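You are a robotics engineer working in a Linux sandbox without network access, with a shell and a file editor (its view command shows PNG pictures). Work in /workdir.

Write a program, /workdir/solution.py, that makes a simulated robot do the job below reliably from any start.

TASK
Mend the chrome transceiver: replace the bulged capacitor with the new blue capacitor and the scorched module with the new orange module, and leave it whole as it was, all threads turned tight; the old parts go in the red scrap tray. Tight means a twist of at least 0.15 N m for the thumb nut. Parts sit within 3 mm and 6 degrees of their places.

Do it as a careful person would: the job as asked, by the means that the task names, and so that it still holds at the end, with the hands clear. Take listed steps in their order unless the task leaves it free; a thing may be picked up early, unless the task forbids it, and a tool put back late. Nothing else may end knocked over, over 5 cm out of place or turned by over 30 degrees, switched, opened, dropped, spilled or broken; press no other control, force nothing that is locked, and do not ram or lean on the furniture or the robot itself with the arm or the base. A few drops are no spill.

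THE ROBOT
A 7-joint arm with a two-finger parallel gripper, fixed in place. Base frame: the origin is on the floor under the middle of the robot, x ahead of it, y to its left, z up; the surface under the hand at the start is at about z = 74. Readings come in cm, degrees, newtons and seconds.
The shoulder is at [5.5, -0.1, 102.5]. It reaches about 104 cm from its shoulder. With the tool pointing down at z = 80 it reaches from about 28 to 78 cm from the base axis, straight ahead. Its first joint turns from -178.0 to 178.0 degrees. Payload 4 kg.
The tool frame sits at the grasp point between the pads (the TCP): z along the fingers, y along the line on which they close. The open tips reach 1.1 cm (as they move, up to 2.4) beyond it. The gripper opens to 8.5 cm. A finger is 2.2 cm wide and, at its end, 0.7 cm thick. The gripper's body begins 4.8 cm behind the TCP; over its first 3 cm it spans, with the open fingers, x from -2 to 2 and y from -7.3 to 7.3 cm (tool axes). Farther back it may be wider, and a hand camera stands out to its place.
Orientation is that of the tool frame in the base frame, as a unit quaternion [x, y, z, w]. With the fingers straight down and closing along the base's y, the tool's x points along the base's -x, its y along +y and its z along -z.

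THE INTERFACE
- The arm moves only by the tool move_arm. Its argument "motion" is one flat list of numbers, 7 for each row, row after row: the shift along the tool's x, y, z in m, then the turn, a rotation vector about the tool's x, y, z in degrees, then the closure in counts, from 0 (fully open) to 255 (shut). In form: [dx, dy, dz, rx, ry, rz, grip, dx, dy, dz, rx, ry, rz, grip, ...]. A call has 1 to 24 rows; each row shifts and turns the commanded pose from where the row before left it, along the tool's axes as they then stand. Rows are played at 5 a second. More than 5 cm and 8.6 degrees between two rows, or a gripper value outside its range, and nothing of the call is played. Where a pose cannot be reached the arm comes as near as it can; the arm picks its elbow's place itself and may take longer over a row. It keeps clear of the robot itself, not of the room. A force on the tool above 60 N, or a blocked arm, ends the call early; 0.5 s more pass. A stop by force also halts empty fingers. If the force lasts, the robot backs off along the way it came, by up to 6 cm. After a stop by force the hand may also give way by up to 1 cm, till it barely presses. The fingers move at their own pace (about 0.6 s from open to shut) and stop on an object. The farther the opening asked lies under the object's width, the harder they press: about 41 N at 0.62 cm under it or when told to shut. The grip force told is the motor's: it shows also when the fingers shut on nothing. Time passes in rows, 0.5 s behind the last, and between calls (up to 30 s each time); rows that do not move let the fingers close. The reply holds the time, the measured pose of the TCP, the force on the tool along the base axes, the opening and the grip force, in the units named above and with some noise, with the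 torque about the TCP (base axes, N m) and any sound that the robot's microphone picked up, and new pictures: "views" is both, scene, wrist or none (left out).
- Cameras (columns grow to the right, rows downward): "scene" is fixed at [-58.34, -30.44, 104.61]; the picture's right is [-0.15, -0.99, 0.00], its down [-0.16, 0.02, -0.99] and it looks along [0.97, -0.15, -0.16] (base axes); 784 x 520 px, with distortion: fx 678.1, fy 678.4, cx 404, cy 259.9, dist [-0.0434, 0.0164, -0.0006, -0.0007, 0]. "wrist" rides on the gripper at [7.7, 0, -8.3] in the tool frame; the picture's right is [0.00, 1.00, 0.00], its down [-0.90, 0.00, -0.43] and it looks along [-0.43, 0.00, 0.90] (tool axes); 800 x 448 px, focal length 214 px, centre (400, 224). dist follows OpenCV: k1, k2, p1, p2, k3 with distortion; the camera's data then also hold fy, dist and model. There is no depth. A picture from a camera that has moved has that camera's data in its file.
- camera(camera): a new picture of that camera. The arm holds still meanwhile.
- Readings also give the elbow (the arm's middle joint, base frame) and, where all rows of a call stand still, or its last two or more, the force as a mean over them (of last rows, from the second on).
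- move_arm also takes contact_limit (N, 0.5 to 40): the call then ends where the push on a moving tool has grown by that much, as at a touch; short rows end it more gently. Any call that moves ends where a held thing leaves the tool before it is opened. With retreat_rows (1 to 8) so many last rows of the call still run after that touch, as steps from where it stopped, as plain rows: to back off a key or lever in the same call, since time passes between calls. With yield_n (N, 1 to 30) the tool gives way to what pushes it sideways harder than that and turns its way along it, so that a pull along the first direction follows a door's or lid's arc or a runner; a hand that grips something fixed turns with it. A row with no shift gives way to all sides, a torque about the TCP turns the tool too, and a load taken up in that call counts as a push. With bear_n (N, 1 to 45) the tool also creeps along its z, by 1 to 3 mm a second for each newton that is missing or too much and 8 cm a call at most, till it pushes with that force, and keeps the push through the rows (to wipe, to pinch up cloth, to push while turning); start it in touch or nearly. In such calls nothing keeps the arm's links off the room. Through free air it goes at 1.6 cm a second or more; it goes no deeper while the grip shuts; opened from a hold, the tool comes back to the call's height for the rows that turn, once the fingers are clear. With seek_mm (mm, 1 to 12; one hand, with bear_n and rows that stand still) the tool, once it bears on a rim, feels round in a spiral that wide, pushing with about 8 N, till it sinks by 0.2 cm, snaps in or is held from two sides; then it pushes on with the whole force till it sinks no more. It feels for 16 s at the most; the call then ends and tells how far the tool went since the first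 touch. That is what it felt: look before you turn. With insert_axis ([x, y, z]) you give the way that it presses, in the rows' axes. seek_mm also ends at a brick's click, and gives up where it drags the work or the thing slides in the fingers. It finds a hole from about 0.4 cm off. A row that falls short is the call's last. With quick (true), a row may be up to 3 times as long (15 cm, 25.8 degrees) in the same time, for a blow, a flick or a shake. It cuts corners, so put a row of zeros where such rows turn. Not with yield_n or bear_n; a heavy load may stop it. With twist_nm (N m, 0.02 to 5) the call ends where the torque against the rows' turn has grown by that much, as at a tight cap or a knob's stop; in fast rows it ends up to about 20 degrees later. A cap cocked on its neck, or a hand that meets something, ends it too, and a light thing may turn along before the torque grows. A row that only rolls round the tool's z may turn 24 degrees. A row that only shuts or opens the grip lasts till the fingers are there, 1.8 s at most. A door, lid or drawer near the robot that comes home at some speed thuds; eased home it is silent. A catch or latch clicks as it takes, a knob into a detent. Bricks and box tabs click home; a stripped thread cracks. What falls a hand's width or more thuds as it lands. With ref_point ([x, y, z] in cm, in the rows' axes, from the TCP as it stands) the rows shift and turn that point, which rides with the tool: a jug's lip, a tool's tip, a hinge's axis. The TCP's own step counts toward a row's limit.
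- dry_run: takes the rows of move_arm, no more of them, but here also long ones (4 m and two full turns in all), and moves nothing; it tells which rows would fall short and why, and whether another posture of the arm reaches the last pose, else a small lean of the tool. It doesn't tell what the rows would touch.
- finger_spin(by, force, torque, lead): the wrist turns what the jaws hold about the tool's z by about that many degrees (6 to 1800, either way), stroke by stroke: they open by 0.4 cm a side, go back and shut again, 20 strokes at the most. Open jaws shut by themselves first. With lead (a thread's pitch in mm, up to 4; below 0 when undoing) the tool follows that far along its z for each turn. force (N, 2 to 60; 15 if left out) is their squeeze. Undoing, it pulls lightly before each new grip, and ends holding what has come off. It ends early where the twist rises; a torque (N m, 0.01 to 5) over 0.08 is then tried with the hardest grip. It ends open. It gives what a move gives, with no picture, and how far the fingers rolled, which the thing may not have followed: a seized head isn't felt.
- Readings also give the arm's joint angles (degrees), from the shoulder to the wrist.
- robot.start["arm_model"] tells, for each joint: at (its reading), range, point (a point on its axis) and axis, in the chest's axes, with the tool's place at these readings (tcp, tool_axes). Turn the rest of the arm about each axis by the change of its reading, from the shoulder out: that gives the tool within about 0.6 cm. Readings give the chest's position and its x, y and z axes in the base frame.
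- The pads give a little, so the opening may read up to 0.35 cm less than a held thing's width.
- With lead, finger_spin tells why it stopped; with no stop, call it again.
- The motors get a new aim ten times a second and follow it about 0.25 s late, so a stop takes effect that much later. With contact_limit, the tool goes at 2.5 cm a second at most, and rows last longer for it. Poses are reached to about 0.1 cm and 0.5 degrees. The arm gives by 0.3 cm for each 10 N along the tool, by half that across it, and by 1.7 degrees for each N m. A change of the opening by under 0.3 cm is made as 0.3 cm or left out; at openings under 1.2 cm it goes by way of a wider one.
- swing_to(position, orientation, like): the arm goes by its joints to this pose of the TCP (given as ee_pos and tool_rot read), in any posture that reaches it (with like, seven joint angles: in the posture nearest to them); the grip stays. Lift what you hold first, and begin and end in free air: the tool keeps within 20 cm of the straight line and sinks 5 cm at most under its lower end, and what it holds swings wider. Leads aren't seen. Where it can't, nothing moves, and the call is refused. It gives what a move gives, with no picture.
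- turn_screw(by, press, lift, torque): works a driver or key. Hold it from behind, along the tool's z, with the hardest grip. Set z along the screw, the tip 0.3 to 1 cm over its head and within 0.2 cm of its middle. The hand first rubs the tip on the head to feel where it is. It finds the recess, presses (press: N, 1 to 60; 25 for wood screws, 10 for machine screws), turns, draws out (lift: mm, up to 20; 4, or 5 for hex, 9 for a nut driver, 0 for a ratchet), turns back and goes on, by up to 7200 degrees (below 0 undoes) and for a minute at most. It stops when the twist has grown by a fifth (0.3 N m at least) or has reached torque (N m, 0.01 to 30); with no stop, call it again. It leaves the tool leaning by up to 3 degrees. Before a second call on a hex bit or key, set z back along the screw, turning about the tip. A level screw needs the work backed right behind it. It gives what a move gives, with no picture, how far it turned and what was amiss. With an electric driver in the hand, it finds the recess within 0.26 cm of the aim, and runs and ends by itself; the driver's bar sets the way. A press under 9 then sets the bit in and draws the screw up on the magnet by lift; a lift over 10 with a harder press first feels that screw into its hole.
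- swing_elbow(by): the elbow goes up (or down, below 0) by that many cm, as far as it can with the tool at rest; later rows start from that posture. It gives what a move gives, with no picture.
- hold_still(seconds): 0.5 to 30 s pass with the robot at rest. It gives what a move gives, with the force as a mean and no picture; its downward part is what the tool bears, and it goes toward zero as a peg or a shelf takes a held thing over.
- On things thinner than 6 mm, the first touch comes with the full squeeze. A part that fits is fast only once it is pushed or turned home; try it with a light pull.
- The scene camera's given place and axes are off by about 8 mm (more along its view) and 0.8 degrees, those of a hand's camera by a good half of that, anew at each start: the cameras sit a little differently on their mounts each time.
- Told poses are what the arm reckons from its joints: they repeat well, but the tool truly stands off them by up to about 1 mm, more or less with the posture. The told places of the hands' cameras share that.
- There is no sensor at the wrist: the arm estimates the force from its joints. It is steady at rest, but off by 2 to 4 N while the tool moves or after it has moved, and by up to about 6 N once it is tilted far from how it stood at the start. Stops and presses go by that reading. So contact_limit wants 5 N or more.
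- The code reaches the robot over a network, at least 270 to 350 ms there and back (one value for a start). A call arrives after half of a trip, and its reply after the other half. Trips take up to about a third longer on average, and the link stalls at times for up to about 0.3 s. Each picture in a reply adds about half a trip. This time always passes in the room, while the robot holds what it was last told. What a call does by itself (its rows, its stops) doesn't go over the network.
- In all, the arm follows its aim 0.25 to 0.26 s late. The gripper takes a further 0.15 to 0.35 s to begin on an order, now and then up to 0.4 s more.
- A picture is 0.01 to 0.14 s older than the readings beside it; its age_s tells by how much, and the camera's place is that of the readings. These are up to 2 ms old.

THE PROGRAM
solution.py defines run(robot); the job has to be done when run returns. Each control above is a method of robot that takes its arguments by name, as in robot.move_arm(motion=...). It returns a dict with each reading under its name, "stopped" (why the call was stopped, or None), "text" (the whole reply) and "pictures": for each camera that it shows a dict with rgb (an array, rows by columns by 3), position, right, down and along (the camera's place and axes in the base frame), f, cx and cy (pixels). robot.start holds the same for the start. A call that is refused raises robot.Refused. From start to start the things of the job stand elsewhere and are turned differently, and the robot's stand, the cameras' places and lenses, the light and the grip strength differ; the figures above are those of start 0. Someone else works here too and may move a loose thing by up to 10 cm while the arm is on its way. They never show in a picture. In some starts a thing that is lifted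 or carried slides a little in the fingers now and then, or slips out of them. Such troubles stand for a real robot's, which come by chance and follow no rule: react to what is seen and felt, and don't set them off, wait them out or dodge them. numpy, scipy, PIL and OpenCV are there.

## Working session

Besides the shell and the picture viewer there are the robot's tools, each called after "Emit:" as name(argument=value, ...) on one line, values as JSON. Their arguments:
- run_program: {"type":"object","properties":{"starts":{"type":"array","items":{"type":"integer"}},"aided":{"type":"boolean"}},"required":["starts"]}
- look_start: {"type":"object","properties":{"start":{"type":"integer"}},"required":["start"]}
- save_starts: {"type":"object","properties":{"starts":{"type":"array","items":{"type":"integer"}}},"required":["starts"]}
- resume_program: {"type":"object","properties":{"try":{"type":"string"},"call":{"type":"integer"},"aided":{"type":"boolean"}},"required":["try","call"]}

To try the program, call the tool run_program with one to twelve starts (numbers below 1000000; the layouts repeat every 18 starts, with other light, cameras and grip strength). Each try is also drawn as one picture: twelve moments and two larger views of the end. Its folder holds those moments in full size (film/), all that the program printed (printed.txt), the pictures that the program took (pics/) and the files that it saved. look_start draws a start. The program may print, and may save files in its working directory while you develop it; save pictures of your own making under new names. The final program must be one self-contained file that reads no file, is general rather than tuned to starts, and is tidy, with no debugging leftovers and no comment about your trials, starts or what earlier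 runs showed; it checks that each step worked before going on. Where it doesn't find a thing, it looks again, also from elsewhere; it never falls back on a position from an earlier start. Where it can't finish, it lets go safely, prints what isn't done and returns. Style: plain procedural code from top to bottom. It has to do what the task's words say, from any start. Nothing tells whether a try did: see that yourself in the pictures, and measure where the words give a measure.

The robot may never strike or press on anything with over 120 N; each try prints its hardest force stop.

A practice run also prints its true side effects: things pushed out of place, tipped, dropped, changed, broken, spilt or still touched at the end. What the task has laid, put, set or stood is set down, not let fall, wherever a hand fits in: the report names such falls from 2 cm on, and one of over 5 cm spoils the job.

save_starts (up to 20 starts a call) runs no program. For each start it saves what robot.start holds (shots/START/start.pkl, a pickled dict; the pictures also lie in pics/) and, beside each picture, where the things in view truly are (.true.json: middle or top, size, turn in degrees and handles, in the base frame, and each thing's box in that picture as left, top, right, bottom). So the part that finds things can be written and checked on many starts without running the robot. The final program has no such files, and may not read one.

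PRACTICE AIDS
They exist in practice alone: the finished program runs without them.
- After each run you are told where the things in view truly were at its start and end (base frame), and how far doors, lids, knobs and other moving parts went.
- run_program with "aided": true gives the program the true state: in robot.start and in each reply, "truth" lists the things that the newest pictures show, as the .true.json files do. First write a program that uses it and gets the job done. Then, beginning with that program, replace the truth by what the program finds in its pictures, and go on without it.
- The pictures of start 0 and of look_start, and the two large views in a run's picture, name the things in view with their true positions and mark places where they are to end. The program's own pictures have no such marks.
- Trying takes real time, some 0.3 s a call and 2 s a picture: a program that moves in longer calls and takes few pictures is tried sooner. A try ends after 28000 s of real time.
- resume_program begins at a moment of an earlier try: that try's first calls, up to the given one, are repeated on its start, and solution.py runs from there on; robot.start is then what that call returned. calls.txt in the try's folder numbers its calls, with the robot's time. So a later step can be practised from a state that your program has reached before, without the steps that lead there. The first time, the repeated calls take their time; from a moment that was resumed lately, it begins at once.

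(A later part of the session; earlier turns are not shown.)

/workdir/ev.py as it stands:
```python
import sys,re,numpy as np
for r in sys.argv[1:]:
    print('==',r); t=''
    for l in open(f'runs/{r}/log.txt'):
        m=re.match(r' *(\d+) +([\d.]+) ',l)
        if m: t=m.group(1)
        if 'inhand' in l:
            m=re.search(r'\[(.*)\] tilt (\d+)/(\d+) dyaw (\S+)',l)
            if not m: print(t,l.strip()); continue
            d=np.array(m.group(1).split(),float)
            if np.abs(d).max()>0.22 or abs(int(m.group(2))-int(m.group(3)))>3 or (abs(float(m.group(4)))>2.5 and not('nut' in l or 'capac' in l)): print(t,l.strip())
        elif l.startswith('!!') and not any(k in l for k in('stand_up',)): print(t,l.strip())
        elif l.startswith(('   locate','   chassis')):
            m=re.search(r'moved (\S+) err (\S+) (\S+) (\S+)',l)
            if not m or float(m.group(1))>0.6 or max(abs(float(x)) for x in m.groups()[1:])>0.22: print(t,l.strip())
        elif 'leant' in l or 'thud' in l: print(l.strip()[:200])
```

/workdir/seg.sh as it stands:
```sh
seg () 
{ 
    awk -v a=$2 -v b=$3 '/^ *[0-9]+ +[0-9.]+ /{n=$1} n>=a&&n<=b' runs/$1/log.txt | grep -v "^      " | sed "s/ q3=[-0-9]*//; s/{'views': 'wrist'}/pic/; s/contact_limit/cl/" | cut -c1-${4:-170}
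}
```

```bash
cd /workdir && python ev.py 046_start145 046_start144 046_start155 046_start153 046_start156 046_start157 046_start158 046_start159; . ./seg.sh; seg 046_start145 52 64 150 | grep -v "cover (arr"
```

```text
== 046_start145
147 inhand lifted cover [0.04 0.09 0.7 ] tilt 0/0 dyaw -0.1 w 1.39
== 046_start144
55  156.7 swing  17.19 -14.16  88.91 y  92 l 32 w0.00 F[ 1  1 -1] q3=1  STOP heard: thud stopped: the held thing left the tool; the commanded pose is now the measured one
55 !! park the new capacitor slipped out of the fingers
58 locate-in new capacitor 16.42 -15.81 74.90 yaw 80.7 err -0.38 -0.24 -0.00 dyaw -6.3 tilt 90/90
111 locate new capacitor 14.11 5.96 76.40 yaw -3.6 moved 0.3 err 0.02 0.06 0.30 dyaw -0.6 tilt 90/180
118 !! seize the fingers did not get the new capacitor
118 !! take_up the fingers did not get the new capacitor
128 locate new capacitor 14.63 6.64 74.90 yaw -13.2 moved 1.2 err 0.14 -0.05 -0.00 dyaw 0.8 tilt 90/90
146 inhand lifted new capacitor [-0.3   0.   -0.04] tilt 90/90 dyaw 0.6 w 1.75
254 locate right nut 16.96 6.98 74.00 yaw -14.5 moved 0.0 err -0.24 0.09 0.05 dyaw -42.5 tilt 0/0
256 chassis -0.01 -0.03 74.00 yaw -0.1 moved 0.01 err -0.24 0.01 -0.00 dyaw -0.1 tilt 0/0
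319 inhand lifted speaker [-0.04  0.24 -0.01] tilt 1/1 dyaw -0.0 w 4.41
320 1205.3 swing -11.97 -12.03  89.16 y  15 l  0 w1.57 F[0 1 0] q3=0  STOP heard: thud stopped: the held thing left the tool; the commanded pose is now the measured one
320 !! park the speaker slipped out of the fingers
320 !! lay_aside the speaker slipped out of the fingers
323 locate-in speaker -11.46 -11.59 74.00 yaw 17.1 err -0.24 0.05 0.05 dyaw 0.1 tilt 0/0
327 locate speaker -11.39 -11.63 74.00 yaw 17.4 moved 0.7 err -0.17 0.01 0.05 dyaw 0.4 tilt 0/0
535 inhand hover cover [-0.25  0.01  0.66] tilt 0/0 dyaw -0.3 w 1.4
541 inhand felt cover [-0.23 -0.06  0.67] tilt 0/1 dyaw -0.4 w 1.4
549 inhand felt cover [-0.22 -0.03  0.55] tilt 0/0 dyaw -0.5 w 1.4
== 046_start155
274 !! seize the fingers did not get the new module
274 !! take_up the fingers did not get the new module
274 !! install the fingers did not get the new module
283 locate new module 14.61 -17.40 74.00 yaw 60.8 moved 6.2 err 0.07 0.07 0.00 dyaw -0.3 tilt 0/0
313 inhand hover can [0.05 0.02 0.52] tilt 0/0 dyaw -0.1 w 4.12
317 inhand felt can [0.05 0.04 0.5 ] tilt 0/0 dyaw 0.4 w 4.12
334 inhand hover speaker [-0.06  0.06  0.56] tilt 1/0 dyaw -0.1 w 4.39
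341 inhand felt speaker [-0.07  0.02  0.49] tilt 1/1 dyaw -0.5 w 4.39
== 046_start153
== 046_start156
57 !! REFUSED swing_to it found no way there; nothing moved [ -22.   41.    0.  100.   83.   37. -123.] [-17.4, 54.6, 1.6, 63.5, 42.7, 72.9, 66.9]
211 inhand lifted old capacitor [-0.23  0.04  0.04] tilt 0/0 dyaw 0.1 w 1.8
347 !! seize the fingers came down on something
347 !! take_up the fingers came down on something
347 !! install the fingers came down on something
356 locate cover -27.22 5.93 74.00 yaw 91.0 moved 5.3 err -0.06 -0.04 0.00 dyaw 0.2 tilt 0/0
== 046_start157
343 inhand hover cover [0.13 0.02 0.31] tilt 0/0 dyaw -0.4 w 1.4
== 046_start158
== 046_start159
158 inhand lifted left nut [ 0.03 -0.23 -0.05] tilt 0/0 dyaw 21.9 w 2.68
238 inhand lifted old capacitor [-0.3  -0.02  0.02] tilt 0/0 dyaw 0.3 w 1.79
372 !! seize the fingers did not get the cover
372 !! take_up the fingers did not get the cover
372 !! install the fingers did not get the cover
379 locate cover -30.90 -9.17 74.00 yaw 178.7 moved 8.7 err -0.18 0.02 0.00 dyaw -0.2 tilt 0/0
  52  143.3 move_  -0.52 -15.52  76.85 y 179 l 35 w1.80 F[ 1 -1  0]  
  53  144.8 move_  -0.56 -15.60  89.07 y 178 l 35 w1.80 F[-1  0  0]  
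>> park new capacitor
>> free_spot new capacitor
  54  146.0 move_  -0.55 -15.57  89.00 y 178 l 35 w1.80 F[-1  0 -1] pic 
   inhand lifted new capacitor [ 0.01 -0.06 -0.06] tilt 90/90 dyaw 0.4 w 1.8
  55  149.4 swing   4.53  -7.01  91.91 y 154 l 25 w1.80 F[2 1 0]  
  56  152.9 swing  28.69   7.05  89.02 y 150 l 55 w1.80 F[ 3 -2  1]  
  57  154.3 move_  28.75   7.03  80.13 y 150 l 55 w1.80 F[ 2 -1  0]  
  58  159.5 move_  28.76   7.06  76.44 y 150 l 55 w1.80 F[ 3 -2  2] {'cl': 6} STOP
   set_down new capacitor -0.18
  59  160.8 move_  28.76   7.06  76.44 y 150 l 55 w2.84 F[ 3 -2  1]  
  60  163.0 move_  28.72   6.98  88.89 y 150 l 55 w2.84 F[ 1 -2  0]  
  61  167.2 swing  23.92   3.37  90.32 y 113 l 26 w2.84 F[ 2 -1  2]  
  62  170.4 swing  21.98  -0.78  89.03 y  90 l  6 w2.84 F[1 1 0]  
  63  171.6 move_  21.99  -0.77  89.00 y  90 l  6 w2.84 F[1 1 0] pic 
  64  174.4 swing  32.03  -0.73  88.98 y  90 l  6 w2.84 F[ 1 -1  0]  
```

```bash
cd /workdir && . ./seg.sh; seg 046_start144 49 150 140 | grep -v "cover (arr" | grep -v "pic $"; awk '/^ *10[5-9] |^ *11[01] /{p=1} /^ *112 /{p=0} p' runs/046_start144/log.txt | cut -c1-140 | grep -v "cover (arr"
```

```text
  49  146.1 swing  17.43 -13.63  89.01 y  88 l 35 w3.04 F[ 0  0 -2]  
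  50  147.4 move_  17.40 -13.72  80.36 y  88 l 35 w3.04 F[-2  0 -1]  
  51  150.1 move_  17.39 -13.68  76.84 y  88 l 35 w3.04 F[0 0 0] {'cl': 6} 
  52  151.6 move_  17.40 -13.67  76.88 y  88 l 35 w1.75 F[0 0 0]  
  53  153.0 move_  17.37 -13.72  89.04 y  88 l 35 w1.75 F[ 0  1 -1]  
>> park new capacitor
>> free_spot new capacitor
   inhand lifted new capacitor [-0.08 -0.01 -0.04] tilt 90/90 dyaw 1.8 w 1.75
  55  156.7 swing  17.19 -14.16  88.91 y  92 l 32 w0.00 F[ 1  1 -1]  STOP heard: thud stopped: the held thing left the tool; the commanded p
!! park the new capacitor slipped out of the fingers
!! stand_up the new capacitor slipped out of the fingers
>> recover new capacitor
  56  160.0 swing  -0.04  -6.81  92.92 y  90 l  6 w0.00 F[-1  1  0]  
  57  161.9 move_   0.01  -6.81  92.97 y  90 l  6 w8.50 F[-1  2 -1]  
   locate-in new capacitor 16.42 -15.81 74.90 yaw 80.7 err -0.38 -0.24 -0.00 dyaw -6.3 tilt 90/90
  59  166.9 swing  11.59 -21.40  89.04 y  90 l  6 w8.50 F[-1  1  0]  
  61  170.1 swing  21.98 -21.44  89.01 y  90 l  6 w8.50 F[0 0 0]  
  63  176.5 swing  24.44   0.06  88.93 y 177 l  6 w8.50 F[-1  1 -1]  
  65  181.2 swing  22.85 -27.37  89.06 y 177 l  6 w8.50 F[ 0  2 -1]  
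   locate new capacitor 16.92 -13.11 74.90 yaw 87.0 moved 0.5 err -0.14 0.08 -0.00 dyaw -0.1 tilt 90/90
>> stand_up new capacitor
  67  189.0 swing  11.84 -21.13  89.02 y  90 l  6 w8.50 F[-1  1 -1]  
  69  192.5 swing  21.96 -21.37  88.94 y  90 l  6 w8.50 F[-1  1 -1]  
  71  198.9 swing  24.36   0.03  88.98 y 177 l  6 w8.50 F[ 0  0 -1]  
  73  203.7 swing  22.90 -27.42  89.08 y 177 l  6 w8.50 F[-1  1 -1]  
   locate new capacitor 16.91 -13.10 74.90 yaw 87.1 moved 0.0 err -0.15 0.09 -0.00 dyaw 0.1 tilt 90/90
>> take_up new capacitor
  75  212.9 swing  -0.01  -6.82  92.93 y  90 l  6 w8.50 F[0 1 0]  
   chassis 0.01 -0.02 74.00 yaw -0.1 moved 0.02 err -0.09 0.02 -0.00 dyaw -0.1 tilt 0/0
  77  217.1 swing  11.88 -21.12  89.03 y  90 l  6 w8.50 F[0 2 0]  
  79  220.6 swing  22.03 -21.35  88.97 y  90 l  6 w8.50 F[-1  1 -1]  
  81  227.0 swing  24.46   0.04  88.98 y 177 l  6 w8.50 F[-1  0  0]  
  83  231.8 swing  22.85 -27.37  89.03 y 177 l  6 w8.50 F[ 1  1 -1]  
   locate new capacitor 16.92 -13.07 74.90 yaw 87.0 moved 0.0 err -0.14 0.12 -0.00 dyaw -0.0 tilt 90/90
>> seize new capacitor
  85  235.4 move_  22.85 -27.33  89.01 y 177 l  6 w3.04 F[ 1  1 -1]  
  86  242.2 swing  16.85 -14.20  88.97 y  87 l  0 w3.04 F[-1  1  0]  
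  87  243.2 move_  16.87 -14.23  84.71 y  87 l  0 w3.04 F[-1  0  0]  
  88  248.1 move_  16.86 -14.20  76.63 y  87 l  0 w3.04 F[0 2 0] {'cl': 6} 
  89  249.6 move_  16.86 -14.20  76.65 y  87 l  0 w1.75 F[0 2 0]  
  90  253.5 move_  16.84 -14.27  79.68 y  87 l  0 w1.75 F[-1  2 -3] {'cl': 7} 
  91  255.0 move_  16.86 -14.27  89.04 y  87 l  0 w1.75 F[-1  2 -2]  
>> park new capacitor
>> free_spot new capacitor
   inhand lifted new capacitor [-0.08 -0.01 -0.17] tilt 90/90 dyaw -0.0 w 1.75
  93  262.5 swing  13.88   6.02  89.00 y 177 l  0 w1.75 F[0 0 0]  
  94  263.9 move_  13.90   5.98  80.10 y 177 l  0 w1.75 F[-1  0 -1]  
  95  268.9 move_  13.95   5.99  76.49 y 177 l  0 w1.75 F[0 1 1] {'cl': 6} STOP
   set_down new capacitor -0.18
  96  270.4 move_  13.96   5.98  76.49 y 177 l  0 w2.73 F[0 1 1]  
  97  271.9 move_  13.89   6.00  89.01 y 177 l  0 w2.73 F[-1  1 -1]  
  98  277.2 swing   8.96  -0.81  88.98 y  90 l  6 w2.73 F[ 0  1 -1]  
 100  280.6 swing  19.21  -0.78  88.96 y  90 l  6 w2.73 F[-2  1 -1]  
 102  284.3 swing  28.68  -1.49  89.02 y  87 l  6 w2.73 F[-1  1  0]  
 104  288.4 swing  -1.07  -0.75  89.03 y  87 l  6 w2.73 F[0 1 0]  
   locate new capacitor 15.45 5.90 74.90 yaw -2.5 moved 0.3 err 0.16 0.04 -0.00 dyaw 0.5 tilt 90/90
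>> take_up new capacitor
 106  291.6 swing   0.04  -6.82  92.95 y  90 l  6 w2.73 F[ 0  1 -1]  
   chassis -0.02 -0.03 74.00 yaw -0.0 moved 0.03 err -0.11 0.01 -0.00 dyaw -0.0 tilt 0/0
 108  295.1 swing   9.26  -0.78  89.06 y  90 l  6 w2.73 F[-1  2  0]  
 110  298.5 swing  19.15  -0.82  88.98 y  90 l  6 w2.73 F[-1 -1 -1]  
   locate new capacitor 14.11 5.96 76.40 yaw -3.6 moved 0.3 err 0.02 0.06 0.30 dyaw -0.6 tilt 90/180
>> seize new capacitor
>> free_spot new capacitor
>> free_spot new capacitor
>> free_spot new capacitor
>> free_spot new capacitor
>> free_spot new capacitor
 112  308.8 move_  19.16  -0.83  88.97 y  90 l  6 w2.45 F[-1  0 -1]  
 113  312.3 swing  16.70   1.02  89.83 y  29 l 21 w2.45 F[-1  1 -1]  
 114  315.7 swing  15.66   4.90  88.99 y -33 l 42 w2.45 F[-1  1 -1]  
 115  317.0 move_  15.65   4.99  80.34 y -34 l 42 w2.45 F[ 0  2 -1]  
 116  319.7 move_  15.72   4.97  76.84 y -34 l 42 w2.45 F[2 1 0] {'cl': 6} 
 117  321.4 move_  15.89   4.84  76.97 y -34 l 42 w0.00 F[ 3 -1  2]  
 118  323.3 move_  15.86   4.79  76.95 y -34 l 42 w1.01 F[ 0  0 -3]  
!! seize the fingers did not get the new capacitor
!! take_up the fingers did not get the new capacitor
!! stand_up the fingers did not get the new capacitor
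 119  324.8 move_  15.70   4.92  89.07 y -34 l 42 w1.01 F[ 1  1 -1]  
>> stand_up new capacitor
 120  327.9 swing  11.53   1.10  89.88 y  28 l 21 w1.01 F[-1  1 -1]  
 121  331.2 swing   9.07  -0.83  89.02 y  90 l  6 w1.01 F[0 1 0]  
 123  334.7 swing  18.39  -0.82  89.03 y  90 l  6 w1.01 F[-1  1 -1]  
 125  338.0 swing  26.23  -3.03  88.94 y  77 l  6 w1.01 F[-2  0  0]  
 127  342.1 swing  -2.74  -0.63  89.02 y  77 l  6 w1.01 F[0 0 0]  
   locate new capacitor 14.63 6.64 74.90 yaw -13.2 moved 1.2 err 0.14 -0.05 -0.00 dyaw 0.8 tilt 90/90
>> take_up new capacitor
 129  345.8 swing  -0.01  -6.79  93.00 y  90 l  6 w1.01 F[-1  1 -1]  
   chassis 0.01 -0.04 74.00 yaw -0.0 moved 0.03 err -0.08 -0.01 -0.00 dyaw -0.1 tilt 0/0
 131  349.2 swing   8.46  -0.78  88.93 y  90 l  6 w1.01 F[-2  2 -1]  
 133  352.6 swing  18.52  -0.81  88.98 y  90 l  6 w1.01 F[-1  0  1]  
 135  355.9 swing  26.59  -2.61  88.99 y  79 l  6 w1.01 F[-1  1 -1]  
 137  360.1 swing  -2.59  -0.66  89.02 y  79 l  6 w1.01 F[0 0 0]  
   locate new capacitor 14.65 6.67 74.90 yaw -11.4 moved 0.0 err 0.16 -0.06 -0.00 dyaw 2.6 tilt 90/90
>> seize new capacitor
 139  363.5 move_  -2.57  -0.65  89.00 y  79 l  6 w3.01 F[1 1 0]  
 140  367.9 swing  14.11   6.78  89.03 y -11 l 15 w3.01 F[-1  1 -1]  
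 141  369.2 move_  14.06   6.75  84.85 y -11 l 15 w3.01 F[ 1  0 -1]  
 142  374.1 move_  13.98   6.82  76.78 y -11 l 15 w3.01 F[-1  2 -2] {'cl': 6} 
 143  375.5 move_  13.98   6.84  76.83 y -11 l 15 w1.75 F[-1  1 -1]  
 144  379.4 move_  14.01   6.80  79.77 y -11 l 15 w1.75 F[ 0  0 -1] {'cl': 7} 
 145  380.9 move_  13.96   6.75  88.87 y -11 l 15 w1.75 F[-2  1 -1]  
>> park new capacitor
>> free_spot new capacitor
   inhand lifted new capacitor [-0.3   0.   -0.04] tilt 90/90 dyaw 0.6 w 1.75
 147  386.2 swing  29.42  -7.83  88.95 y  18 l 15 w1.75 F[-2  1 -1]  
 148  387.5 move_  29.46  -7.80  80.46 y  18 l 15 w1.75 F[ 0  1 -1]  
 149  392.6 move_  29.45  -7.86  76.83 y  18 l 15 w1.75 F[-2  1 -1] {'cl': 6} STOP
   set_down new capacitor -0.07
 150  394.1 move_  29.45  -7.86  76.82 y  18 l 15 w2.76 F[-1  1 -2]  
 105  289.7 move_  -1.03  -0.74  88.98 y  87 l  6 w2.73 F[1 1 0] q3=0 {'views': 'wrist'} 
      colour new capacitor 0.00 t90
   locate new capacitor 15.45 5.90 74.90 yaw -2.5 moved 0.3 err 0.16 0.04 -0.00 dyaw 0.5 tilt 90/90
>> take_up new capacitor
 106  291.6 swing   0.04  -6.82  92.95 y  90 l  6 w2.73 F[ 0  1 -1] q3=-1  
 107  292.9 move_   0.02  -6.81  92.95 y  90 l  6 w2.73 F[ 0  1 -1] q3=-1 {'views': 'wrist'} 
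      search cover 0.81 0.01 -0.02 78.80 yaw -2.1 t0
      fit cover 0.81 -0.02 -0.03 78.80 yaw -0.0 t0
   chassis -0.02 -0.03 74.00 yaw -0.0 moved 0.03 err -0.11 0.01 -0.00 dyaw -0.0 tilt 0/0
 108  295.1 swing   9.26  -0.78  89.06 y  90 l  6 w2.73 F[-1  2  0] q3=0  
 109  296.4 move_   9.26  -0.79  89.01 y  90 l  6 w2.73 F[-1  1 -1] q3=0 {'views': 'wrist'} 
      search new capacitor 0.46 13.45 10.85 74.00 yaw -0.0 t0
      search tipped capacitor 0.86 15.55 5.75 74.90 yaw 174.0 t90
      search tipped capacitor 0.88 14.15 5.95 76.40 yaw -0.0 t180
 110  298.5 swing  19.15  -0.82  88.98 y  90 l  6 w2.73 F[-1 -1 -1] q3=0  
 111  299.8 move_  19.16  -0.83  88.97 y  90 l  6 w2.73 F[-1  0 -1] q3=0 {'views': 'wrist'} 
      search new capacitor 0.22 12.15 6.25 74.00 yaw -0.0 t0
      search new capacitor 0.03 15.15 5.75 74.00 yaw -0.0 t0
      search tipped capacitor 0.82 12.85 5.75 74.90 yaw 6.0 t90
      search tipped capacitor 0.81 12.65 5.85 74.90 yaw 6.0 t90
      fit tipped capacitor 0.81 12.75 6.03 74.78 yaw -2.9 t90
      fit tipped capacitor 0.81 12.75 6.04 74.90 yaw -3.6 t90
      search tipped capacitor 0.88 14.15 5.95 76.40 yaw -0.0 t180
      search tipped capacitor 0.86 13.95 5.95 76.40 yaw -0.0 t180
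      fit tipped capacitor 0.88 14.15 5.96 76.66 yaw -3.2 t180
      fit tipped capacitor 0.81 14.11 5.96 76.40 yaw -3.6 t180
      colour new capacitor 1.00 t0
      colour new capacitor 1.00 t0
   locate new capacitor 14.11 5.96 76.40 yaw -3.6 moved 0.3 err 0.02 0.06 0.30 dyaw -0.6 tilt 90/180
>> seize new capacitor
>> free_spot new capacitor
>> free_spot new capacitor
>> free_spot new capacitor
>> free_spot new capacitor
>> free_spot new capacitor
```

```bash
cd /workdir && cat src/c_see.py; ./build.sh final; cp solution.py final_047.py; cp -r src src_047; grep -nE "open\(|truth|pickle|log\(|TODO|debug" solution.py; awk 'length>140' solution.py | wc -l; wc -l solution.py
```

```text
# ---------------------------------------------------------------- pictures

# What a thing shows of itself: the tone of its pixels and its convex pieces. Of a chrome thing only
# the top counts, since its sides mirror the bench.
LOOKS = {
    "cover": ("thing", [rectangle(21.5, 16.4, 1.4)]),
    "fallen cover": ("grey", [rectangle(21.5, 16.4, 1.4)]),
    "far cover": ("dim", [rectangle(21.5, 16.4, 1.4)]),
    "chassis": ("green", [rectangle(20.4, 15.75, 6.0)]),
    "nut": ("grey", [circle(2.7, 1.8, 2.5)]),
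    "tipped nut": ("grey", [circle(2.7, NUT_NECK[1], 2.5), circle(NUT_NECK[0], 0, NUT_NECK[1])]),
    "speaker": ("grey", [rectangle(6.0, 4.4, 0.2, 1.5), rectangle(10.2, 2.2, 0.2)]),
    "tipped speaker": ("grey", [rectangle(6.0, 4.4, 0.2, 1.6), rectangle(10.2, 2.2, 0, 0.2)]),
    "can": ("grey", [rectangle(4.9, 4.1, 3.1)]),
    "can on end": ("grey", [rectangle(0, 4.1, 0, 3.1) - (2.45, 0, 0)]),
    "can on side": ("grey", [rectangle(4.9, 0, 0, 3.1) + (0, 2.05, 0)]),
    "new capacitor": ("grey", [circle(1.45, 2.4)]),
    "tipped capacitor": ("blue", [circle(1.8, PINS, 2.35)]),
    "old capacitor": ("dull", [circle(1.8, 0, 2.6)]),
    "tipped old capacitor": ("dull", [circle(1.8, PINS, 2.55)]),
    "new module": ("orange", [rectangle(3.0, 2.0, 0, 2.4)]),
    "tipped module": ("orange", [rectangle(3.0, 2.0, PINS, 2.4)]),
    "old module": ("dull", [rectangle(3.0, 2.0, 0, 2.4)]),
    "tray": ("red", [rectangle(*TRAY[:2], TRAY[2])]),
    "block": ("wood", [rectangle(*BLOCK[:2], 0, BLOCK[2])]),
}


def ways_to_rest(name):
    """The ways in which a thing may come to rest: (its looks, its pose on the level z = 0, the turns to try)."""
    on_end, on_side, inverted, half_turn = pose(tilt=90), pose(roll=90), pose(tilt=180), range(0, 180, 6)
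    ways = [("nut" if name in NUTS else name, pose(), [0] if is_round(name) else half_turn)]
    if name in NUTS:
        ways += [("tipped nut", inverted, [0])]
        ways += [("tipped nut", turn, [yaw - 15, yaw, yaw + 15]) for turn in (on_end, pose(tilt=63)) for yaw in range(0, 360, 45)]
    elif name == "new capacitor":
        ways += [("tipped capacitor", on_end, half_turn), ("tipped capacitor", inverted, [0])]
    elif name == "old capacitor":
        ways += [("tipped old capacitor", on_end, half_turn)]
    elif name.endswith("module"):
        ways += [("tipped module" if name == "new module" else name, turn, half_turn) for turn in (on_end, on_side)]
    elif name == "can":
        ways += [("can on end", on_end, half_turn), ("can on side", on_side, half_turn)]
    elif name == "speaker":
        ways += [("tipped speaker", turn, half_turn) for turn in (inverted, on_side, pose(yaw=180) @ on_side)]
    return [(kind, resting(name, turn), yaws) for kind, turn, yaws in ways]


def view_of(reply):
    """The hand camera's picture in a reply, with what is needed to measure in it."""
    picture = reply["pictures"]["wrist"]
    told = np.eye(4)
    told[:3] = np.column_stack([picture[key] for key in ("right", "down", "along", "position")])
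    return SimpleNamespace(rgb=picture["rgb"].astype(np.float32), told=told, focal=picture["f"], tones={},
                           middle=np.array([picture["cx"], picture["cy"]]) - 0.5, opening=reply["width"],
                           from_tool=inv(told) @ S.world @ tool(), aim=S.aim)


def camera_of(view):
    return inv(S.world) @ view.told @ S.mount


def pixels_of(view, points, camera=None):
    local = carried(inv(camera_of(view) if camera is None else camera), points)
    return view.focal * local[..., :2] / np.maximum(local[..., 2:], 0.5) + view.middle


def sample(image, pixels):
    pixels = np.clip(pixels, -100, 2000).astype(np.float32)
    return cv2.remap(image, pixels[..., 0], pixels[..., 1], cv2.INTER_LINEAR)


def ramp(value, low, high):
    return np.clip((value - low) / (high - low), 0, 1)


def balance_colours(view):
    """Set the gains that give the blue bench its standard tint, whatever the light."""
    colours = cv2.blur(view.rgb, (5, 5))[::4, ::4].reshape(-1, 3) + 6
    red, green, blue = colours.T
    blueness = (blue - red) / (blue + red)
    likely = (blueness > 0.08) & (blueness < 0.3) & (blue > 1.03 * green) & (green > 50)
    if likely.sum() > 200:
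        bench = colours[likely & (abs(blueness - np.percentile(blueness[likely], 65)) < 0.015)]
        S.gains = (BENCH_TINT / np.median(bench / bench[:, 1:2], axis=0)).astype(np.float32)


def tone_of(view, tone):
    """For each pixel, from 0 to 1, how well it has the named tone."""
    if not view.tones:
        red, green, blue = ((cv2.GaussianBlur(view.rgb, (0, 0), 0.8) + 6) * S.gains).transpose(2, 0, 1)
        blueness, redness = (blue - red) / (blue + red), (red - green) / (red + green)
        yellowing = (green - blue) / np.maximum(red - blue, 10)
        tones = view.tones
        tones["green"] = ramp((green - np.maximum(red, blue)) / green, 0.03, 0.18)
        tones["blue"] = ramp((blue - green) / blue, 0.27, 0.4)
        tones["bare"] = ramp(blueness, 0.15, 0.19) * ramp((blue - green) / blue, 0.06, 0.1) * (1 - tones["blue"])
        tones["thing"] = ramp(blueness, 0.18, 0.09)
        tones["warmth"], tones["light"] = ramp(blueness, 0, -1) + 0.01, green / 255
        warm = ramp(blueness, -0.08, -0.18)
        tones["grey"] = tones["thing"] * (1 - warm) * (1 - tones["green"])
        tones["red"] = ramp(redness, 0.12, 0.25) * ramp(yellowing, 0.25, 0.12)
        tones["wood"] = warm * ramp(yellowing, 0.15, 0.3)
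        orange = tones["wood"] * np.maximum(ramp(redness, 0.1, 0.16), ramp(yellowing, 0.57, 0.5))
        level = np.average(blue, weights=tones["bare"] + 1e-6)
        glare = ramp(np.minimum(red, blue) / level, 1.0, 1.2)
        tones["bench"] = tones["bare"] * ramp((blue - green) / blue, 0.26, 0.22) * ramp(blue / level, 0.45, 0.6)
        tones["dim"] = tones["grey"] * (1 - 0.7 * ramp(np.minimum(red, blue) / level, 1.1, 1.35))
        tones["orange"] = np.maximum(orange, glare * cv2.dilate(orange, np.ones((25, 25))))
        tones["blue"] = np.maximum(tones["blue"], ramp((blue - green) / blue, 0.19, 0.23) * ramp((blue - green) / level, 0.25, 0.32))
        tones["dull"] = 1 - np.maximum(tones["red"], tones["bare"])
    return view.tones[tone]


def changes_between(view, earlier, contrast):
    """For each pixel, from 0 to 1, how far it differs by that contrast from an earlier view from the same place."""
    now, before = (cv2.GaussianBlur(each.rgb, (0, 0), 1.0) + 10 for each in (view, earlier))
    now *= np.median(before / now, axis=(0, 1))
    near = np.ones((3, 3))
    ratio = np.maximum(now / cv2.dilate(before, near), cv2.erode(before, near) / now).max(axis=2)
    return ramp(ratio - 1, contrast / 3, contrast)


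def fill_hull(mask, pixels, value=0):
    cv2.fillConvexPoly(mask, cv2.convexHull(np.clip(pixels, -3000, 3000).round().astype(np.int32)), value)


def clear_of(view, boxes=()):
    """Mask of the pixels that show neither the hand nor one of the boxes."""
    mask = np.ones(view.rgb.shape[:2], np.float32)
    points = hand_points(view.opening)
    fingers, knuckles = points[:, 2] > -2, (points[:, 2] < -1) & (points[:, 2] > -7.5)
    palm = knuckles & (points[:, 2] < -4.6)
    for part in [part & (side * points[:, 1] > 0) for part in (fingers, knuckles) for side in (-1, 1)] + [palm]:
        fill_hull(mask, pixels_of(view, carried(view.from_tool, points[part]), S.mount))
    mask = cv2.erode(mask, np.ones((9, 9)), borderValue=0)
    for frame, length, width, height in boxes:
        fill_hull(mask, pixels_of(view, carried(frame, rectangle(length + 0.3, width + 0.3, 0, height))))
    return mask


def ground_grid(corner, cell, shape, z):
    columns, rows = np.meshgrid(np.arange(shape[1]), np.arange(shape[0]))
    return np.dstack([corner[0] + cell * columns, corner[1] + cell * rows, np.full(shape, z)])


def search(view, kind, near, radius, yaws, boxes=(), tone=None):
    """Slide and turn the thing's outline over the picture. Gives how well it fits at best, and where."""
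    tone = tone or LOOKS[kind][0]
    pieces = [carried(pose(*-near[:2, 3], 0) @ near, piece) for piece in LOOKS[kind][1]]
    level = pieces[0][:, 2].max() * 0.75 + pieces[0][:, 2].min() * 0.25
    eye = camera_of(view)[:3, 3] - (*near[:2, 3], 0)
    outlines = [[eye[:2] + (carried(pose(yaw=yaw), piece) - eye)[:, :2] * (eye[2] - level) / (eye[2] - piece[:, 2:])
                 for piece in pieces] for yaw in yaws]
    extent = max(norm(piece, axis=1).max() for outline in outlines for piece in outline)
    cell, border = max(extent / 36, 0.1), 0.7 + extent / 12
    half, reach = int((extent + border) / cell) + 1, int(radius / cell)
    size = 2 * (half + reach) + 1
    corner = near[:2, 3] - cell * (half + reach)
    pixels = pixels_of(view, ground_grid(corner, cell, (size, size), level))
    seen = sample(clear_of(view, boxes), pixels)
    shown = sample(tone_of(view, tone), pixels) * seen
    if S.bench is not None:
        over_bench = np.zeros_like(shown)
        fill_hull(over_bench, (S.bench - corner) / cell, 1)
        shown *= over_bench
    best = -1.0, near
    for yaw, outline in zip(yaws, outlines):
        inside = np.zeros((2 * half + 1, 2 * half + 1), np.uint8)
        for piece in outline:
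            fill_hull(inside, piece / cell + half, 1)
        around = (cv2.distanceTransform(1 - inside, cv2.DIST_L2, 3) * cell < border) & (inside == 0)
        fit = 0
        for region, sign in ((inside, 1), (around, -1)):
            weights = (region / region.sum()).astype(np.float32)
            share = cv2.matchTemplate(seen, weights, cv2.TM_CCORR)
            unseen = np.maximum(0.6 - share, 0)
            fit = fit + sign * (cv2.matchTemplate(shown, weights, cv2.TM_CCORR) + unseen * (sign < 0)) / (share + unseen)
        _, top, _, (column, row) = cv2.minMaxLoc(fit)
        if top > best[0]:
            spot = near[:2, 3] + cell * (np.array([column, row]) - reach)
            best = top, pose(*spot, 0, yaw) @ pose(*-near[:2, 3], 0) @ near
    return best


def outline_of(view, pieces, frame):
    """Points on the thing's outline as the view shows it, in the thing's frame, and the way out at each."""
    flat = [pixels_of(view, carried(frame, piece)).astype(np.float32) for piece in pieces]
    points, normals = [], []
    for index, piece in enumerate(pieces):
        corners = cv2.convexHull(flat[index], returnPoints=False).ravel()
        for first, second in zip(corners, np.roll(corners, -1)):
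            side = flat[index][second] - flat[index][first]
            count = int(np.clip(norm(side) / 3, 1, 60))
            for share in (np.arange(count) + 0.5) / count:
                points.append(piece[first] + share * (piece[second] - piece[first]))
                normals.append(np.array([side[1], -side[0]]) / max(norm(side), 1e-6))
    points, normals = np.array(points), np.array(normals)
    outside = pixels_of(view, carried(frame, points)) + normals
    free = [all(cv2.pointPolygonTest(cv2.convexHull(piece), tuple(map(float, spot)), False) < 0 for piece in flat)
            for spot in outside]
    return points[free], normals[free]


def edges_of(view, pieces, tone, frame, reach, mask):
    """Where the picture has the outline's points, up to reach pixels off. Also gives how many are in view."""
    points, normals = outline_of(view, pieces, frame)
    pixels = pixels_of(view, carried(frame, points))
    steps = np.arange(-reach - 3, reach + 3.1, 0.5)
    lines = pixels[:, None] + steps[:, None] * normals[:, None]
    colours = sum(sample(view.rgb, lines + side * normals[:, None, ::-1] * (1, -1)) for side in (-1, 0, 1)) / 3
    if tone == "green":
        colours = colours @ [[-1], [2], [-1]]
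    slope = norm(colours[:, 8:-4] - colours[:, 4:-8], axis=2)
    in_view = sample(mask, lines)
    in_view = np.minimum(in_view[:, :-12], in_view[:, 12:]) > 0.9
    tones = sample(tone_of(view, tone), lines)
    change = np.maximum(tones[:, :-12] - tones[:, 12:], 0) * in_view
    rows, at = np.arange(len(points)), np.argmax((np.sqrt(slope) * change)[:, 1:-1], axis=1) + 1
    for _ in range(3):
        at = np.clip(at + np.sign(slope[rows, at + 1] - slope[rows, at - 1]).astype(int)
                     * (np.maximum(slope[rows, at + 1], slope[rows, at - 1]) > slope[rows, at]), 1, slope.shape[1] - 2)
    before, peak, after = (slope[rows, at + k] for k in (-1, 0, 1))
    found = (change[rows, at] > 0.3) & (peak > 5) & (peak >= np.maximum(before, after))
    offsets = steps[at + 6] + 0.25 * (after - before) / np.maximum(2 * peak - before - after, 1e-6)
    edges = (pixels + offsets[:, None] * normals)[found]
    return points[found], edges, normals[found], in_view[:, in_view.shape[1] // 2].sum()


def twist(values):
    result = pose(*values[:3])
    result[:3, :3] = Rotation.from_rotvec(values[3:], degrees=True).as_matrix()
    return result


def fit_outline(views, kind, frame, reaches=(5, 3, 2), boxes=(), tone=None, rise_by=0.0, lean_by=0.0, calibrate=False):
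    """Fit a thing's outline to the edges in the views. Gives its pose and the share of the outline that agrees.

    The thing slides and turns on its level; it may also be off in height by rise_by and lean by
    lean_by. With calibrate, the camera's true seat on the hand is worked out at the same time.
    """
    tone, pieces = tone or LOOKS[kind][0], LOOKS[kind][1]
    masks = [clear_of(view, boxes) for view in views]
    start, mount = frame, S.mount
    spread = np.array([5, 5, rise_by, lean_by, lean_by, 30] + calibrate * [0.5, 0.5, 0.5, 0.5, 0.5, 0.5])

    def placed(values):
        values = values * spread
        about = pose(*start[:3, 3])
        return about @ twist(values[:6]) @ inv(about) @ start, mount @ twist(values[6:]) if calibrate else mount

    def misses(values):
        thing, seat = placed(values)
        return np.concatenate([((pixels_of(view, carried(thing, points), inv(S.world) @ view.told @ seat) - edges)
                                * normals).sum(axis=1) for view, (points, edges, normals, _) in zip(views, matches)])

    values = np.zeros(len(spread))
    for reach in reaches:
        matches = [edges_of(view, pieces, tone, frame, reach, mask) for view, mask in zip(views, masks)]
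        for _ in range(4):
            miss = misses(values)
            slopes = np.column_stack([(misses(values + 1e-3 * unit) - miss) / 1e-3 for unit in np.eye(len(values))])
            weighted = slopes.T / (1 + (miss / (0.25 * reach)) ** 2) / 4
            values = values - np.linalg.solve(weighted @ slopes + np.eye(len(values)), weighted @ miss + values)
        frame, S.mount = placed(values)
    return frame, (abs(misses(values)) < 1.2).sum() / max(sum(match[3] for match in matches), 8)


0
1547 solution.py
```

Emit:
run_program(starts=[162,163,164,165,166,167,168,169,170,171,172,173])

```text
start 162: the program ran to its end; ended at 1758 s after 430 calls; force stops 0; side effects: none; picture: runs/047_start162/film.png
truly, at the start (base frame, cm): chrome cover middle [35.9, -43.0, 81.0], turned -135.0 degrees; blue capacitor middle [13.0, -44.6, 74.9], turned 133.0 degrees; orange module middle [26.3, -52.7, 75.2], turned 77.0 degrees; thumb nut middle [42.1, -36.8, 81.4], turned -135.0 degrees; thumb nut middle [29.7, -49.2, 81.4], turned -135.0 degrees; red scrap tray top [18.7, -59.4, 74.4], turned 58.0 degrees; transceiver chassis middle [35.5, -42.5, 77.7], turned -135.0 degrees; transceiver leaflet middle [56.5, -59.1, 87.3], turned -152.0 degrees
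truly, at the end (base frame, cm): chrome cover middle [36.0, -43.1, 81.0], turned -135.0 degrees; thumb nut middle [42.1, -36.8, 81.4], turned 24.0 degrees; thumb nut middle [29.7, -49.2, 81.4], turned -178.0 degrees; bulged capacitor middle [19.3, -57.9, 75.7], turned 148.0 degrees; scorched module middle [17.2, -61.5, 75.6], turned -122.0 degrees; red scrap tray top [18.7, -59.4, 74.4], turned 58.0 degrees; transceiver chassis middle [35.5, -42.5, 77.7], turned -135.0 degrees; transceiver leaflet middle [56.5, -59.1, 87.3], turned -152.0 degrees; red scrap tray middle [18.7, -59.4, 75.1], turned 58.0 degrees

start 163: the program ran to its end; ended at 1678 s after 410 calls; force stops 0; side effects: none; picture: runs/047_start163/film.png
truly, at the start (base frame, cm): chrome cover middle [43.0, -35.9, 81.0], turned -135.0 degrees; blue capacitor middle [31.4, -25.6, 74.9], turned -136.0 degrees; orange module middle [13.5, -47.5, 75.2], turned 123.0 degrees; thumb nut middle [49.2, -29.7, 81.4], turned -135.0 degrees; thumb nut middle [36.8, -42.1, 81.4], turned -135.0 degrees; red scrap tray top [30.6, -49.9, 74.4], turned -148.0 degrees; transceiver chassis middle [42.5, -35.5, 77.7], turned -135.0 degrees
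truly, at the end (base frame, cm): chrome cover middle [42.9, -35.9, 81.0], turned -135.0 degrees; thumb nut middle [49.2, -29.7, 81.4], turned -158.0 degrees; thumb nut middle [36.8, -42.2, 81.4], turned -70.0 degrees; bulged capacitor middle [29.2, -50.4, 75.7], turned 123.0 degrees; scorched module middle [32.6, -48.5, 75.6], turned -148.0 degrees; red scrap tray top [30.6, -49.9, 74.4], turned -148.0 degrees; transceiver chassis middle [42.5, -35.5, 77.7], turned -135.0 degrees; transceiver leaflet middle [63.0, -49.5, 87.3], turned -139.0 degrees; red scrap tray middle [30.6, -49.9, 75.1], turned -148.0 degrees
the left nut slipped out of the fingers: trying again
the arm met something on its way: trying again

start 164: the program ran to its end; ended at 1820 s after 456 calls; force stops 0; side effects: none; picture: runs/047_start164/film.png
truly, at the start (base frame, cm): chrome cover middle [43.0, -50.1, 81.0], turned -135.0 degrees; blue capacitor middle [25.1, -61.0, 74.9], turned -43.0 degrees; orange module middle [27.8, -45.1, 75.2], turned 149.0 degrees; thumb nut middle [49.2, -43.9, 81.4], turned -135.0 degrees; thumb nut middle [36.8, -56.3, 81.4], turned -135.0 degrees; red scrap tray top [31.0, -68.5, 74.4], turned -135.0 degrees
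truly, at the end (base frame, cm): chrome cover middle [42.8, -50.1, 81.0], turned -135.0 degrees; thumb nut middle [49.2, -43.9, 81.4], turned 106.0 degrees; thumb nut middle [36.7, -56.3, 81.4], turned 176.0 degrees; bulged capacitor middle [31.8, -67.4, 75.7], turned 135.0 degrees; scorched module middle [29.1, -70.2, 75.6], turned -105.0 degrees; red scrap tray top [31.0, -68.5, 74.4], turned -135.0 degrees; transceiver chassis middle [42.5, -49.6, 77.7], turned -135.0 degrees; transceiver leaflet middle [67.9, -65.1, 87.3], turned -138.0 degrees; red scrap tray middle [31.0, -68.5, 75.1], turned -135.0 degrees
the fingers came down on something: trying again

start 165: the program ran to its end; ended at 1669 s after 408 calls; force stops 0; side effects: none; picture: runs/047_start165/film.png
truly, at the start (base frame, cm): chrome cover middle [43.0, -50.1, 81.0], turned -135.0 degrees; blue capacitor middle [55.6, -37.7, 74.9], turned -105.0 degrees; orange module middle [18.8, -52.2, 75.2], turned -111.0 degrees; thumb nut middle [49.2, -43.9, 81.4], turned -135.0 degrees; thumb nut middle [36.8, -56.3, 81.4], turned -135.0 degrees; red scrap tray top [31.0, -68.5, 74.4], turned -135.0 degrees
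truly, at the end (base frame, cm): chrome cover middle [43.1, -50.2, 81.0], turned -135.0 degrees; thumb nut middle [49.2, -43.9, 81.4], turned 104.0 degrees; thumb nut middle [36.8, -56.3, 81.4], turned -121.0 degrees; bulged capacitor middle [30.0, -69.4, 75.7], turned 135.0 degrees; scorched module middle [33.3, -66.0, 75.6], turned -135.0 degrees; red scrap tray top [31.0, -68.5, 74.4], turned -135.0 degrees; transceiver chassis middle [42.5, -49.6, 77.7], turned -135.0 degrees; transceiver leaflet middle [57.1, -73.0, 87.3], turned -131.0 degrees; red scrap tray middle [31.0, -68.5, 75.1], turned -135.0 degrees

start 166: the program ran to its end; ended at 1789 s after 460 calls; force stops 0; side effects: none; picture: runs/047_start166/film.png
truly, at the start (base frame, cm): chrome cover middle [43.0, 50.1, 81.0], turned -45.0 degrees; blue capacitor middle [43.6, 28.6, 74.9], turned 81.0 degrees; orange module middle [59.0, 24.6, 75.2], turned 86.0 degrees; thumb nut middle [36.8, 56.3, 81.4], turned -45.0 degrees; thumb nut middle [49.2, 43.8, 81.4], turned -45.0 degrees; red scrap tray top [61.4, 38.0, 74.4], turned -45.0 degrees; short bubble sheet middle [68.4, 21.1, 74.2], its own corners [[55.0, 17.5, 74.2], [64.9, 7.6, 74.2], [81.9, 24.6, 74.2], [72.0, 34.5, 74.2]], 100% lying open
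truly, at the end (base frame, cm): chrome cover middle [43.1, 50.1, 81.0], turned -45.0 degrees; thumb nut middle [36.8, 56.3, 81.4], turned 142.0 degrees; thumb nut middle [49.2, 43.8, 81.4], turned 138.0 degrees; bulged capacitor middle [61.1, 38.4, 75.7], turned -105.0 degrees; scorched module middle [63.8, 35.6, 75.6], turned -45.0 degrees; red scrap tray top [61.4, 38.0, 74.4], turned -45.0 degrees; transceiver chassis middle [42.5, 49.6, 77.7], turned -45.0 degrees; transceiver leaflet middle [54.8, 76.0, 87.3], turned -33.0 degrees; red scrap tray middle [61.4, 38.0, 75.1], turned -45.0 degrees
the fingers did not get the new capacitor: trying again
the fingers did not get the new capacitor: trying again

start 167: the program ran to its end; ended at 1677 s after 402 calls; force stops 0; side effects: none; picture: runs/047_start167/film.png
truly, at the start (base frame, cm): chrome cover middle [46.5, -53.6, 81.0], turned -135.0 degrees; blue capacitor middle [19.0, -59.5, 74.9], turned 116.0 degrees; orange module middle [35.5, -43.0, 75.2], turned -126.0 degrees; thumb nut middle [52.8, -47.4, 81.4], turned -135.0 degrees; thumb nut middle [40.3, -59.8, 81.4], turned -135.0 degrees; red scrap tray top [33.4, -67.7, 74.4], turned -170.0 degrees; transceiver chassis middle [46.1, -53.1, 77.7], turned -135.0 degrees; red scrap tray middle [33.4, -67.7, 75.1], turned -170.0 degrees
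truly, at the end (base frame, cm): chrome cover middle [46.5, -53.5, 81.0], turned -135.0 degrees; thumb nut middle [52.7, -47.3, 81.4], turned 85.0 degrees; thumb nut middle [40.3, -59.8, 81.4], turned -133.0 degrees; bulged capacitor middle [32.2, -69.4, 75.7], turned 100.0 degrees; scorched module middle [34.8, -67.4, 75.6], turned -111.0 degrees; red scrap tray top [33.5, -67.7, 74.4], turned -170.0 degrees; transceiver chassis middle [46.1, -53.1, 77.7], turned -135.0 degrees; red scrap tray middle [33.5, -67.7, 75.1], turned -170.0 degrees; transceiver leaflet middle [62.7, -80.9, 87.3], turned -140.0 degrees

start 168: the program ran to its end; ended at 1779 s after 450 calls; force stops 0; side effects: none; picture: runs/047_start168/film.png
truly, at the start (base frame, cm): chrome cover middle [43.0, -43.0, 81.0], turned -135.0 degrees; blue capacitor middle [21.0, -51.6, 75.4], turned 123.0 degrees; orange module middle [25.1, -44.1, 75.2], turned -66.0 degrees; thumb nut middle [49.2, -36.8, 81.4], turned -135.0 degrees; thumb nut middle [36.8, -49.2, 81.4], turned -135.0 degrees; red scrap tray top [31.3, -59.1, 74.4], turned -136.0 degrees; transceiver chassis middle [42.5, -42.5, 77.7], turned -135.0 degrees; transceiver leaflet middle [67.4, -60.3, 87.3], turned -127.0 degrees
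truly, at the end (base frame, cm): chrome cover middle [43.0, -43.0, 81.0], turned -135.0 degrees; thumb nut middle [49.2, -36.8, 81.4], turned -18.0 degrees; thumb nut middle [36.7, -49.2, 81.4], turned 107.0 degrees; bulged capacitor middle [32.2, -58.1, 75.7], turned 134.0 degrees; scorched module middle [29.5, -61.0, 75.6], turned -136.0 degrees; red scrap tray top [31.3, -59.1, 74.4], turned -135.0 degrees; transceiver chassis middle [42.5, -42.5, 77.7], turned -135.0 degrees; transceiver leaflet middle [67.4, -60.3, 87.3], turned -127.0 degrees; red scrap tray middle [31.3, -59.1, 75.1], turned -135.0 degrees

start 169: the program ran to its end; ended at 1711 s after 408 calls; force stops 0; side effects: none; picture: runs/047_start169/film.png
truly, at the start (base frame, cm): chrome cover middle [39.4, -39.5, 81.0], turned -135.0 degrees; blue capacitor middle [12.2, -53.3, 74.9], turned 113.0 degrees; orange module middle [14.6, -42.1, 75.2], turned 99.0 degrees; thumb nut middle [45.7, -33.2, 81.4], turned -135.0 degrees; thumb nut middle [33.2, -45.7, 81.4], turned -135.0 degrees; red scrap tray top [24.8, -55.4, 74.4], turned 140.0 degrees; red scrap tray middle [24.8, -55.4, 75.1], turned 140.0 degrees; transceiver chassis middle [39.0, -39.0, 77.7], turned -135.0 degrees; short bubble sheet middle [10.5, -64.9, 74.2], its own corners [[6.9, -51.5, 74.2], [-3.0, -61.4, 74.2], [14.0, -78.4, 74.2], [23.9, -68.5, 74.2]], 100% lying open; transceiver leaflet middle [61.7, -49.2, 87.3], turned -144.0 degrees
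truly, at the end (base frame, cm): chrome cover middle [39.5, -39.5, 81.0], turned -135.0 degrees; thumb nut middle [45.7, -33.2, 81.4], turned 15.0 degrees; thumb nut middle [33.2, -45.7, 81.4], turned 18.0 degrees; bulged capacitor middle [23.5, -54.4, 75.7], turned -130.0 degrees; scorched module middle [26.7, -56.9, 75.6], turned 139.0 degrees; red scrap tray top [24.8, -55.4, 74.4], turned 140.0 degrees; transceiver chassis middle [39.0, -39.0, 77.7], turned -135.0 degrees; transceiver leaflet middle [61.7, -49.2, 87.3], turned -144.0 degrees; red scrap tray middle [24.8, -55.4, 75.1], turned 140.0 degrees

start 170: the program ran to its end; ended at 1749 s after 431 calls; force stops 0; side effects: none; picture: runs/047_start170/film.png
truly, at the start (base frame, cm): chrome cover middle [50.1, -43.0, 81.0], turned -135.0 degrees; blue capacitor middle [25.3, -57.9, 74.9], turned -90.0 degrees; orange module middle [22.8, -48.2, 75.2], turned -84.0 degrees; thumb nut middle [56.3, -36.8, 81.4], turned -135.0 degrees; thumb nut middle [43.8, -49.2, 81.4], turned -135.0 degrees; red scrap tray top [39.9, -59.8, 74.4], turned 21.0 degrees; transceiver chassis middle [49.6, -42.5, 77.7], turned -135.0 degrees
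truly, at the end (base frame, cm): chrome cover middle [50.0, -42.9, 81.0], turned -135.0 degrees; thumb nut middle [56.3, -36.8, 81.4], turned 13.0 degrees; thumb nut middle [43.8, -49.2, 81.4], turned -98.0 degrees; bulged capacitor middle [39.4, -60.0, 75.7], turned -99.0 degrees; scorched module middle [43.1, -58.5, 75.6], turned -159.0 degrees; red scrap tray top [39.9, -59.8, 74.4], turned 21.0 degrees; transceiver chassis middle [49.6, -42.5, 77.7], turned -135.0 degrees; transceiver leaflet middle [65.3, -66.0, 87.3], turned -129.0 degrees; red scrap tray middle [39.9, -59.8, 75.1], turned 21.0 degrees
the cover slipped out of the fingers: trying again

start 171: the program ran to its end; ended at 1672 s after 404 calls; force stops 0; side effects: none; picture: runs/047_start171/film.png
truly, at the start (base frame, cm): chrome cover middle [46.5, -46.5, 81.0], turned -135.0 degrees; blue capacitor middle [26.3, -62.3, 74.9], turned -169.0 degrees; orange module middle [33.8, -37.5, 75.2], turned 141.0 degrees; thumb nut middle [52.7, -40.3, 81.4], turned -135.0 degrees; thumb nut middle [40.3, -52.8, 81.4], turned -135.0 degrees; red scrap tray top [36.8, -63.3, 74.4], turned 55.0 degrees; transceiver chassis middle [46.1, -46.1, 77.7], turned -135.0 degrees; red scrap tray middle [36.8, -63.3, 75.1], turned 55.0 degrees
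truly, at the end (base frame, cm): chrome cover middle [46.5, -46.6, 81.0], turned -135.0 degrees; thumb nut middle [52.7, -40.3, 81.4], turned -74.0 degrees; thumb nut middle [40.3, -52.7, 81.4], turned 35.0 degrees; bulged capacitor middle [38.1, -61.3, 75.7], turned -125.0 degrees; scorched module middle [35.3, -65.4, 75.6], turned -125.0 degrees; red scrap tray top [36.8, -63.3, 74.4], turned 55.0 degrees; transceiver chassis middle [46.1, -46.1, 77.7], turned -135.0 degrees; transceiver leaflet middle [72.6, -54.9, 87.3], turned -131.0 degrees; red scrap tray middle [36.8, -63.3, 75.1], turned 55.0 degrees

start 172: the program ran to its end; ended at 1737 s after 429 calls; force stops 0; side effects: none; picture: runs/047_start172/film.png
truly, at the start (base frame, cm): chrome cover middle [46.5, -39.5, 81.0], turned -135.0 degrees; blue capacitor middle [15.5, -47.0, 74.9], turned 148.0 degrees; orange module middle [31.8, -48.4, 75.2], turned 90.0 degrees; thumb nut middle [52.7, -33.2, 81.4], turned -135.0 degrees; thumb nut middle [40.3, -45.7, 81.4], turned -135.0 degrees; red scrap tray top [34.5, -57.8, 74.4], turned -135.0 degrees; short bubble sheet middle [17.5, -64.9, 74.2], its own corners [[14.0, -51.5, 74.2], [4.1, -61.4, 74.2], [21.1, -78.4, 74.2], [31.0, -68.5, 74.2]], 100% lying open; red scrap tray middle [34.5, -57.8, 75.1], turned -135.0 degrees; transceiver chassis middle [46.1, -39.0, 77.7], turned -135.0 degrees
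truly, at the end (base frame, cm): chrome cover middle [46.6, -39.4, 81.0], turned -135.0 degrees; thumb nut middle [52.7, -33.2, 81.4], turned -71.0 degrees; thumb nut middle [40.3, -45.6, 81.4], turned -70.0 degrees; bulged capacitor middle [34.8, -57.5, 75.7], turned 165.0 degrees; scorched module middle [31.9, -60.3, 75.6], turned -135.0 degrees; red scrap tray top [34.5, -57.9, 74.4], turned -135.0 degrees; transceiver chassis middle [46.1, -39.0, 77.7], turned -135.0 degrees; transceiver leaflet middle [70.5, -55.1, 87.3], turned -133.0 degrees; red scrap tray middle [34.5, -57.9, 75.1], turned -135.0 degrees

start 173: the program ran to its end; ended at 1691 s after 409 calls; force stops 0; side effects: none; picture: runs/047_start173/film.png
truly, at the start (base frame, cm): chrome cover middle [43.0, 50.1, 81.0], turned -45.0 degrees; blue capacitor middle [58.4, 25.5, 74.9], turned -75.0 degrees; orange module middle [38.7, 33.2, 75.2], turned 21.0 degrees; thumb nut middle [36.8, 56.3, 81.4], turned -45.0 degrees; thumb nut middle [49.2, 43.8, 81.4], turned -45.0 degrees; red scrap tray top [61.4, 38.0, 74.4], turned -45.0 degrees; transceiver chassis middle [42.5, 49.6, 77.7], turned -45.0 degrees
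truly, at the end (base frame, cm): chrome cover middle [43.0, 50.1, 81.0], turned -45.0 degrees; thumb nut middle [36.8, 56.3, 81.4], turned 15.0 degrees; thumb nut middle [49.2, 43.8, 81.4], turned -57.0 degrees; bulged capacitor middle [60.8, 38.3, 75.7], turned -105.0 degrees; scorched module middle [63.8, 35.6, 75.6], turned -45.0 degrees; red scrap tray top [61.4, 38.0, 74.4], turned -45.0 degrees; transceiver chassis middle [42.6, 49.6, 77.7], turned -45.0 degrees; transceiver leaflet middle [57.0, 73.6, 87.3], turned -34.0 degrees; red scrap tray middle [61.4, 38.0, 75.1], turned -45.0 degrees
```

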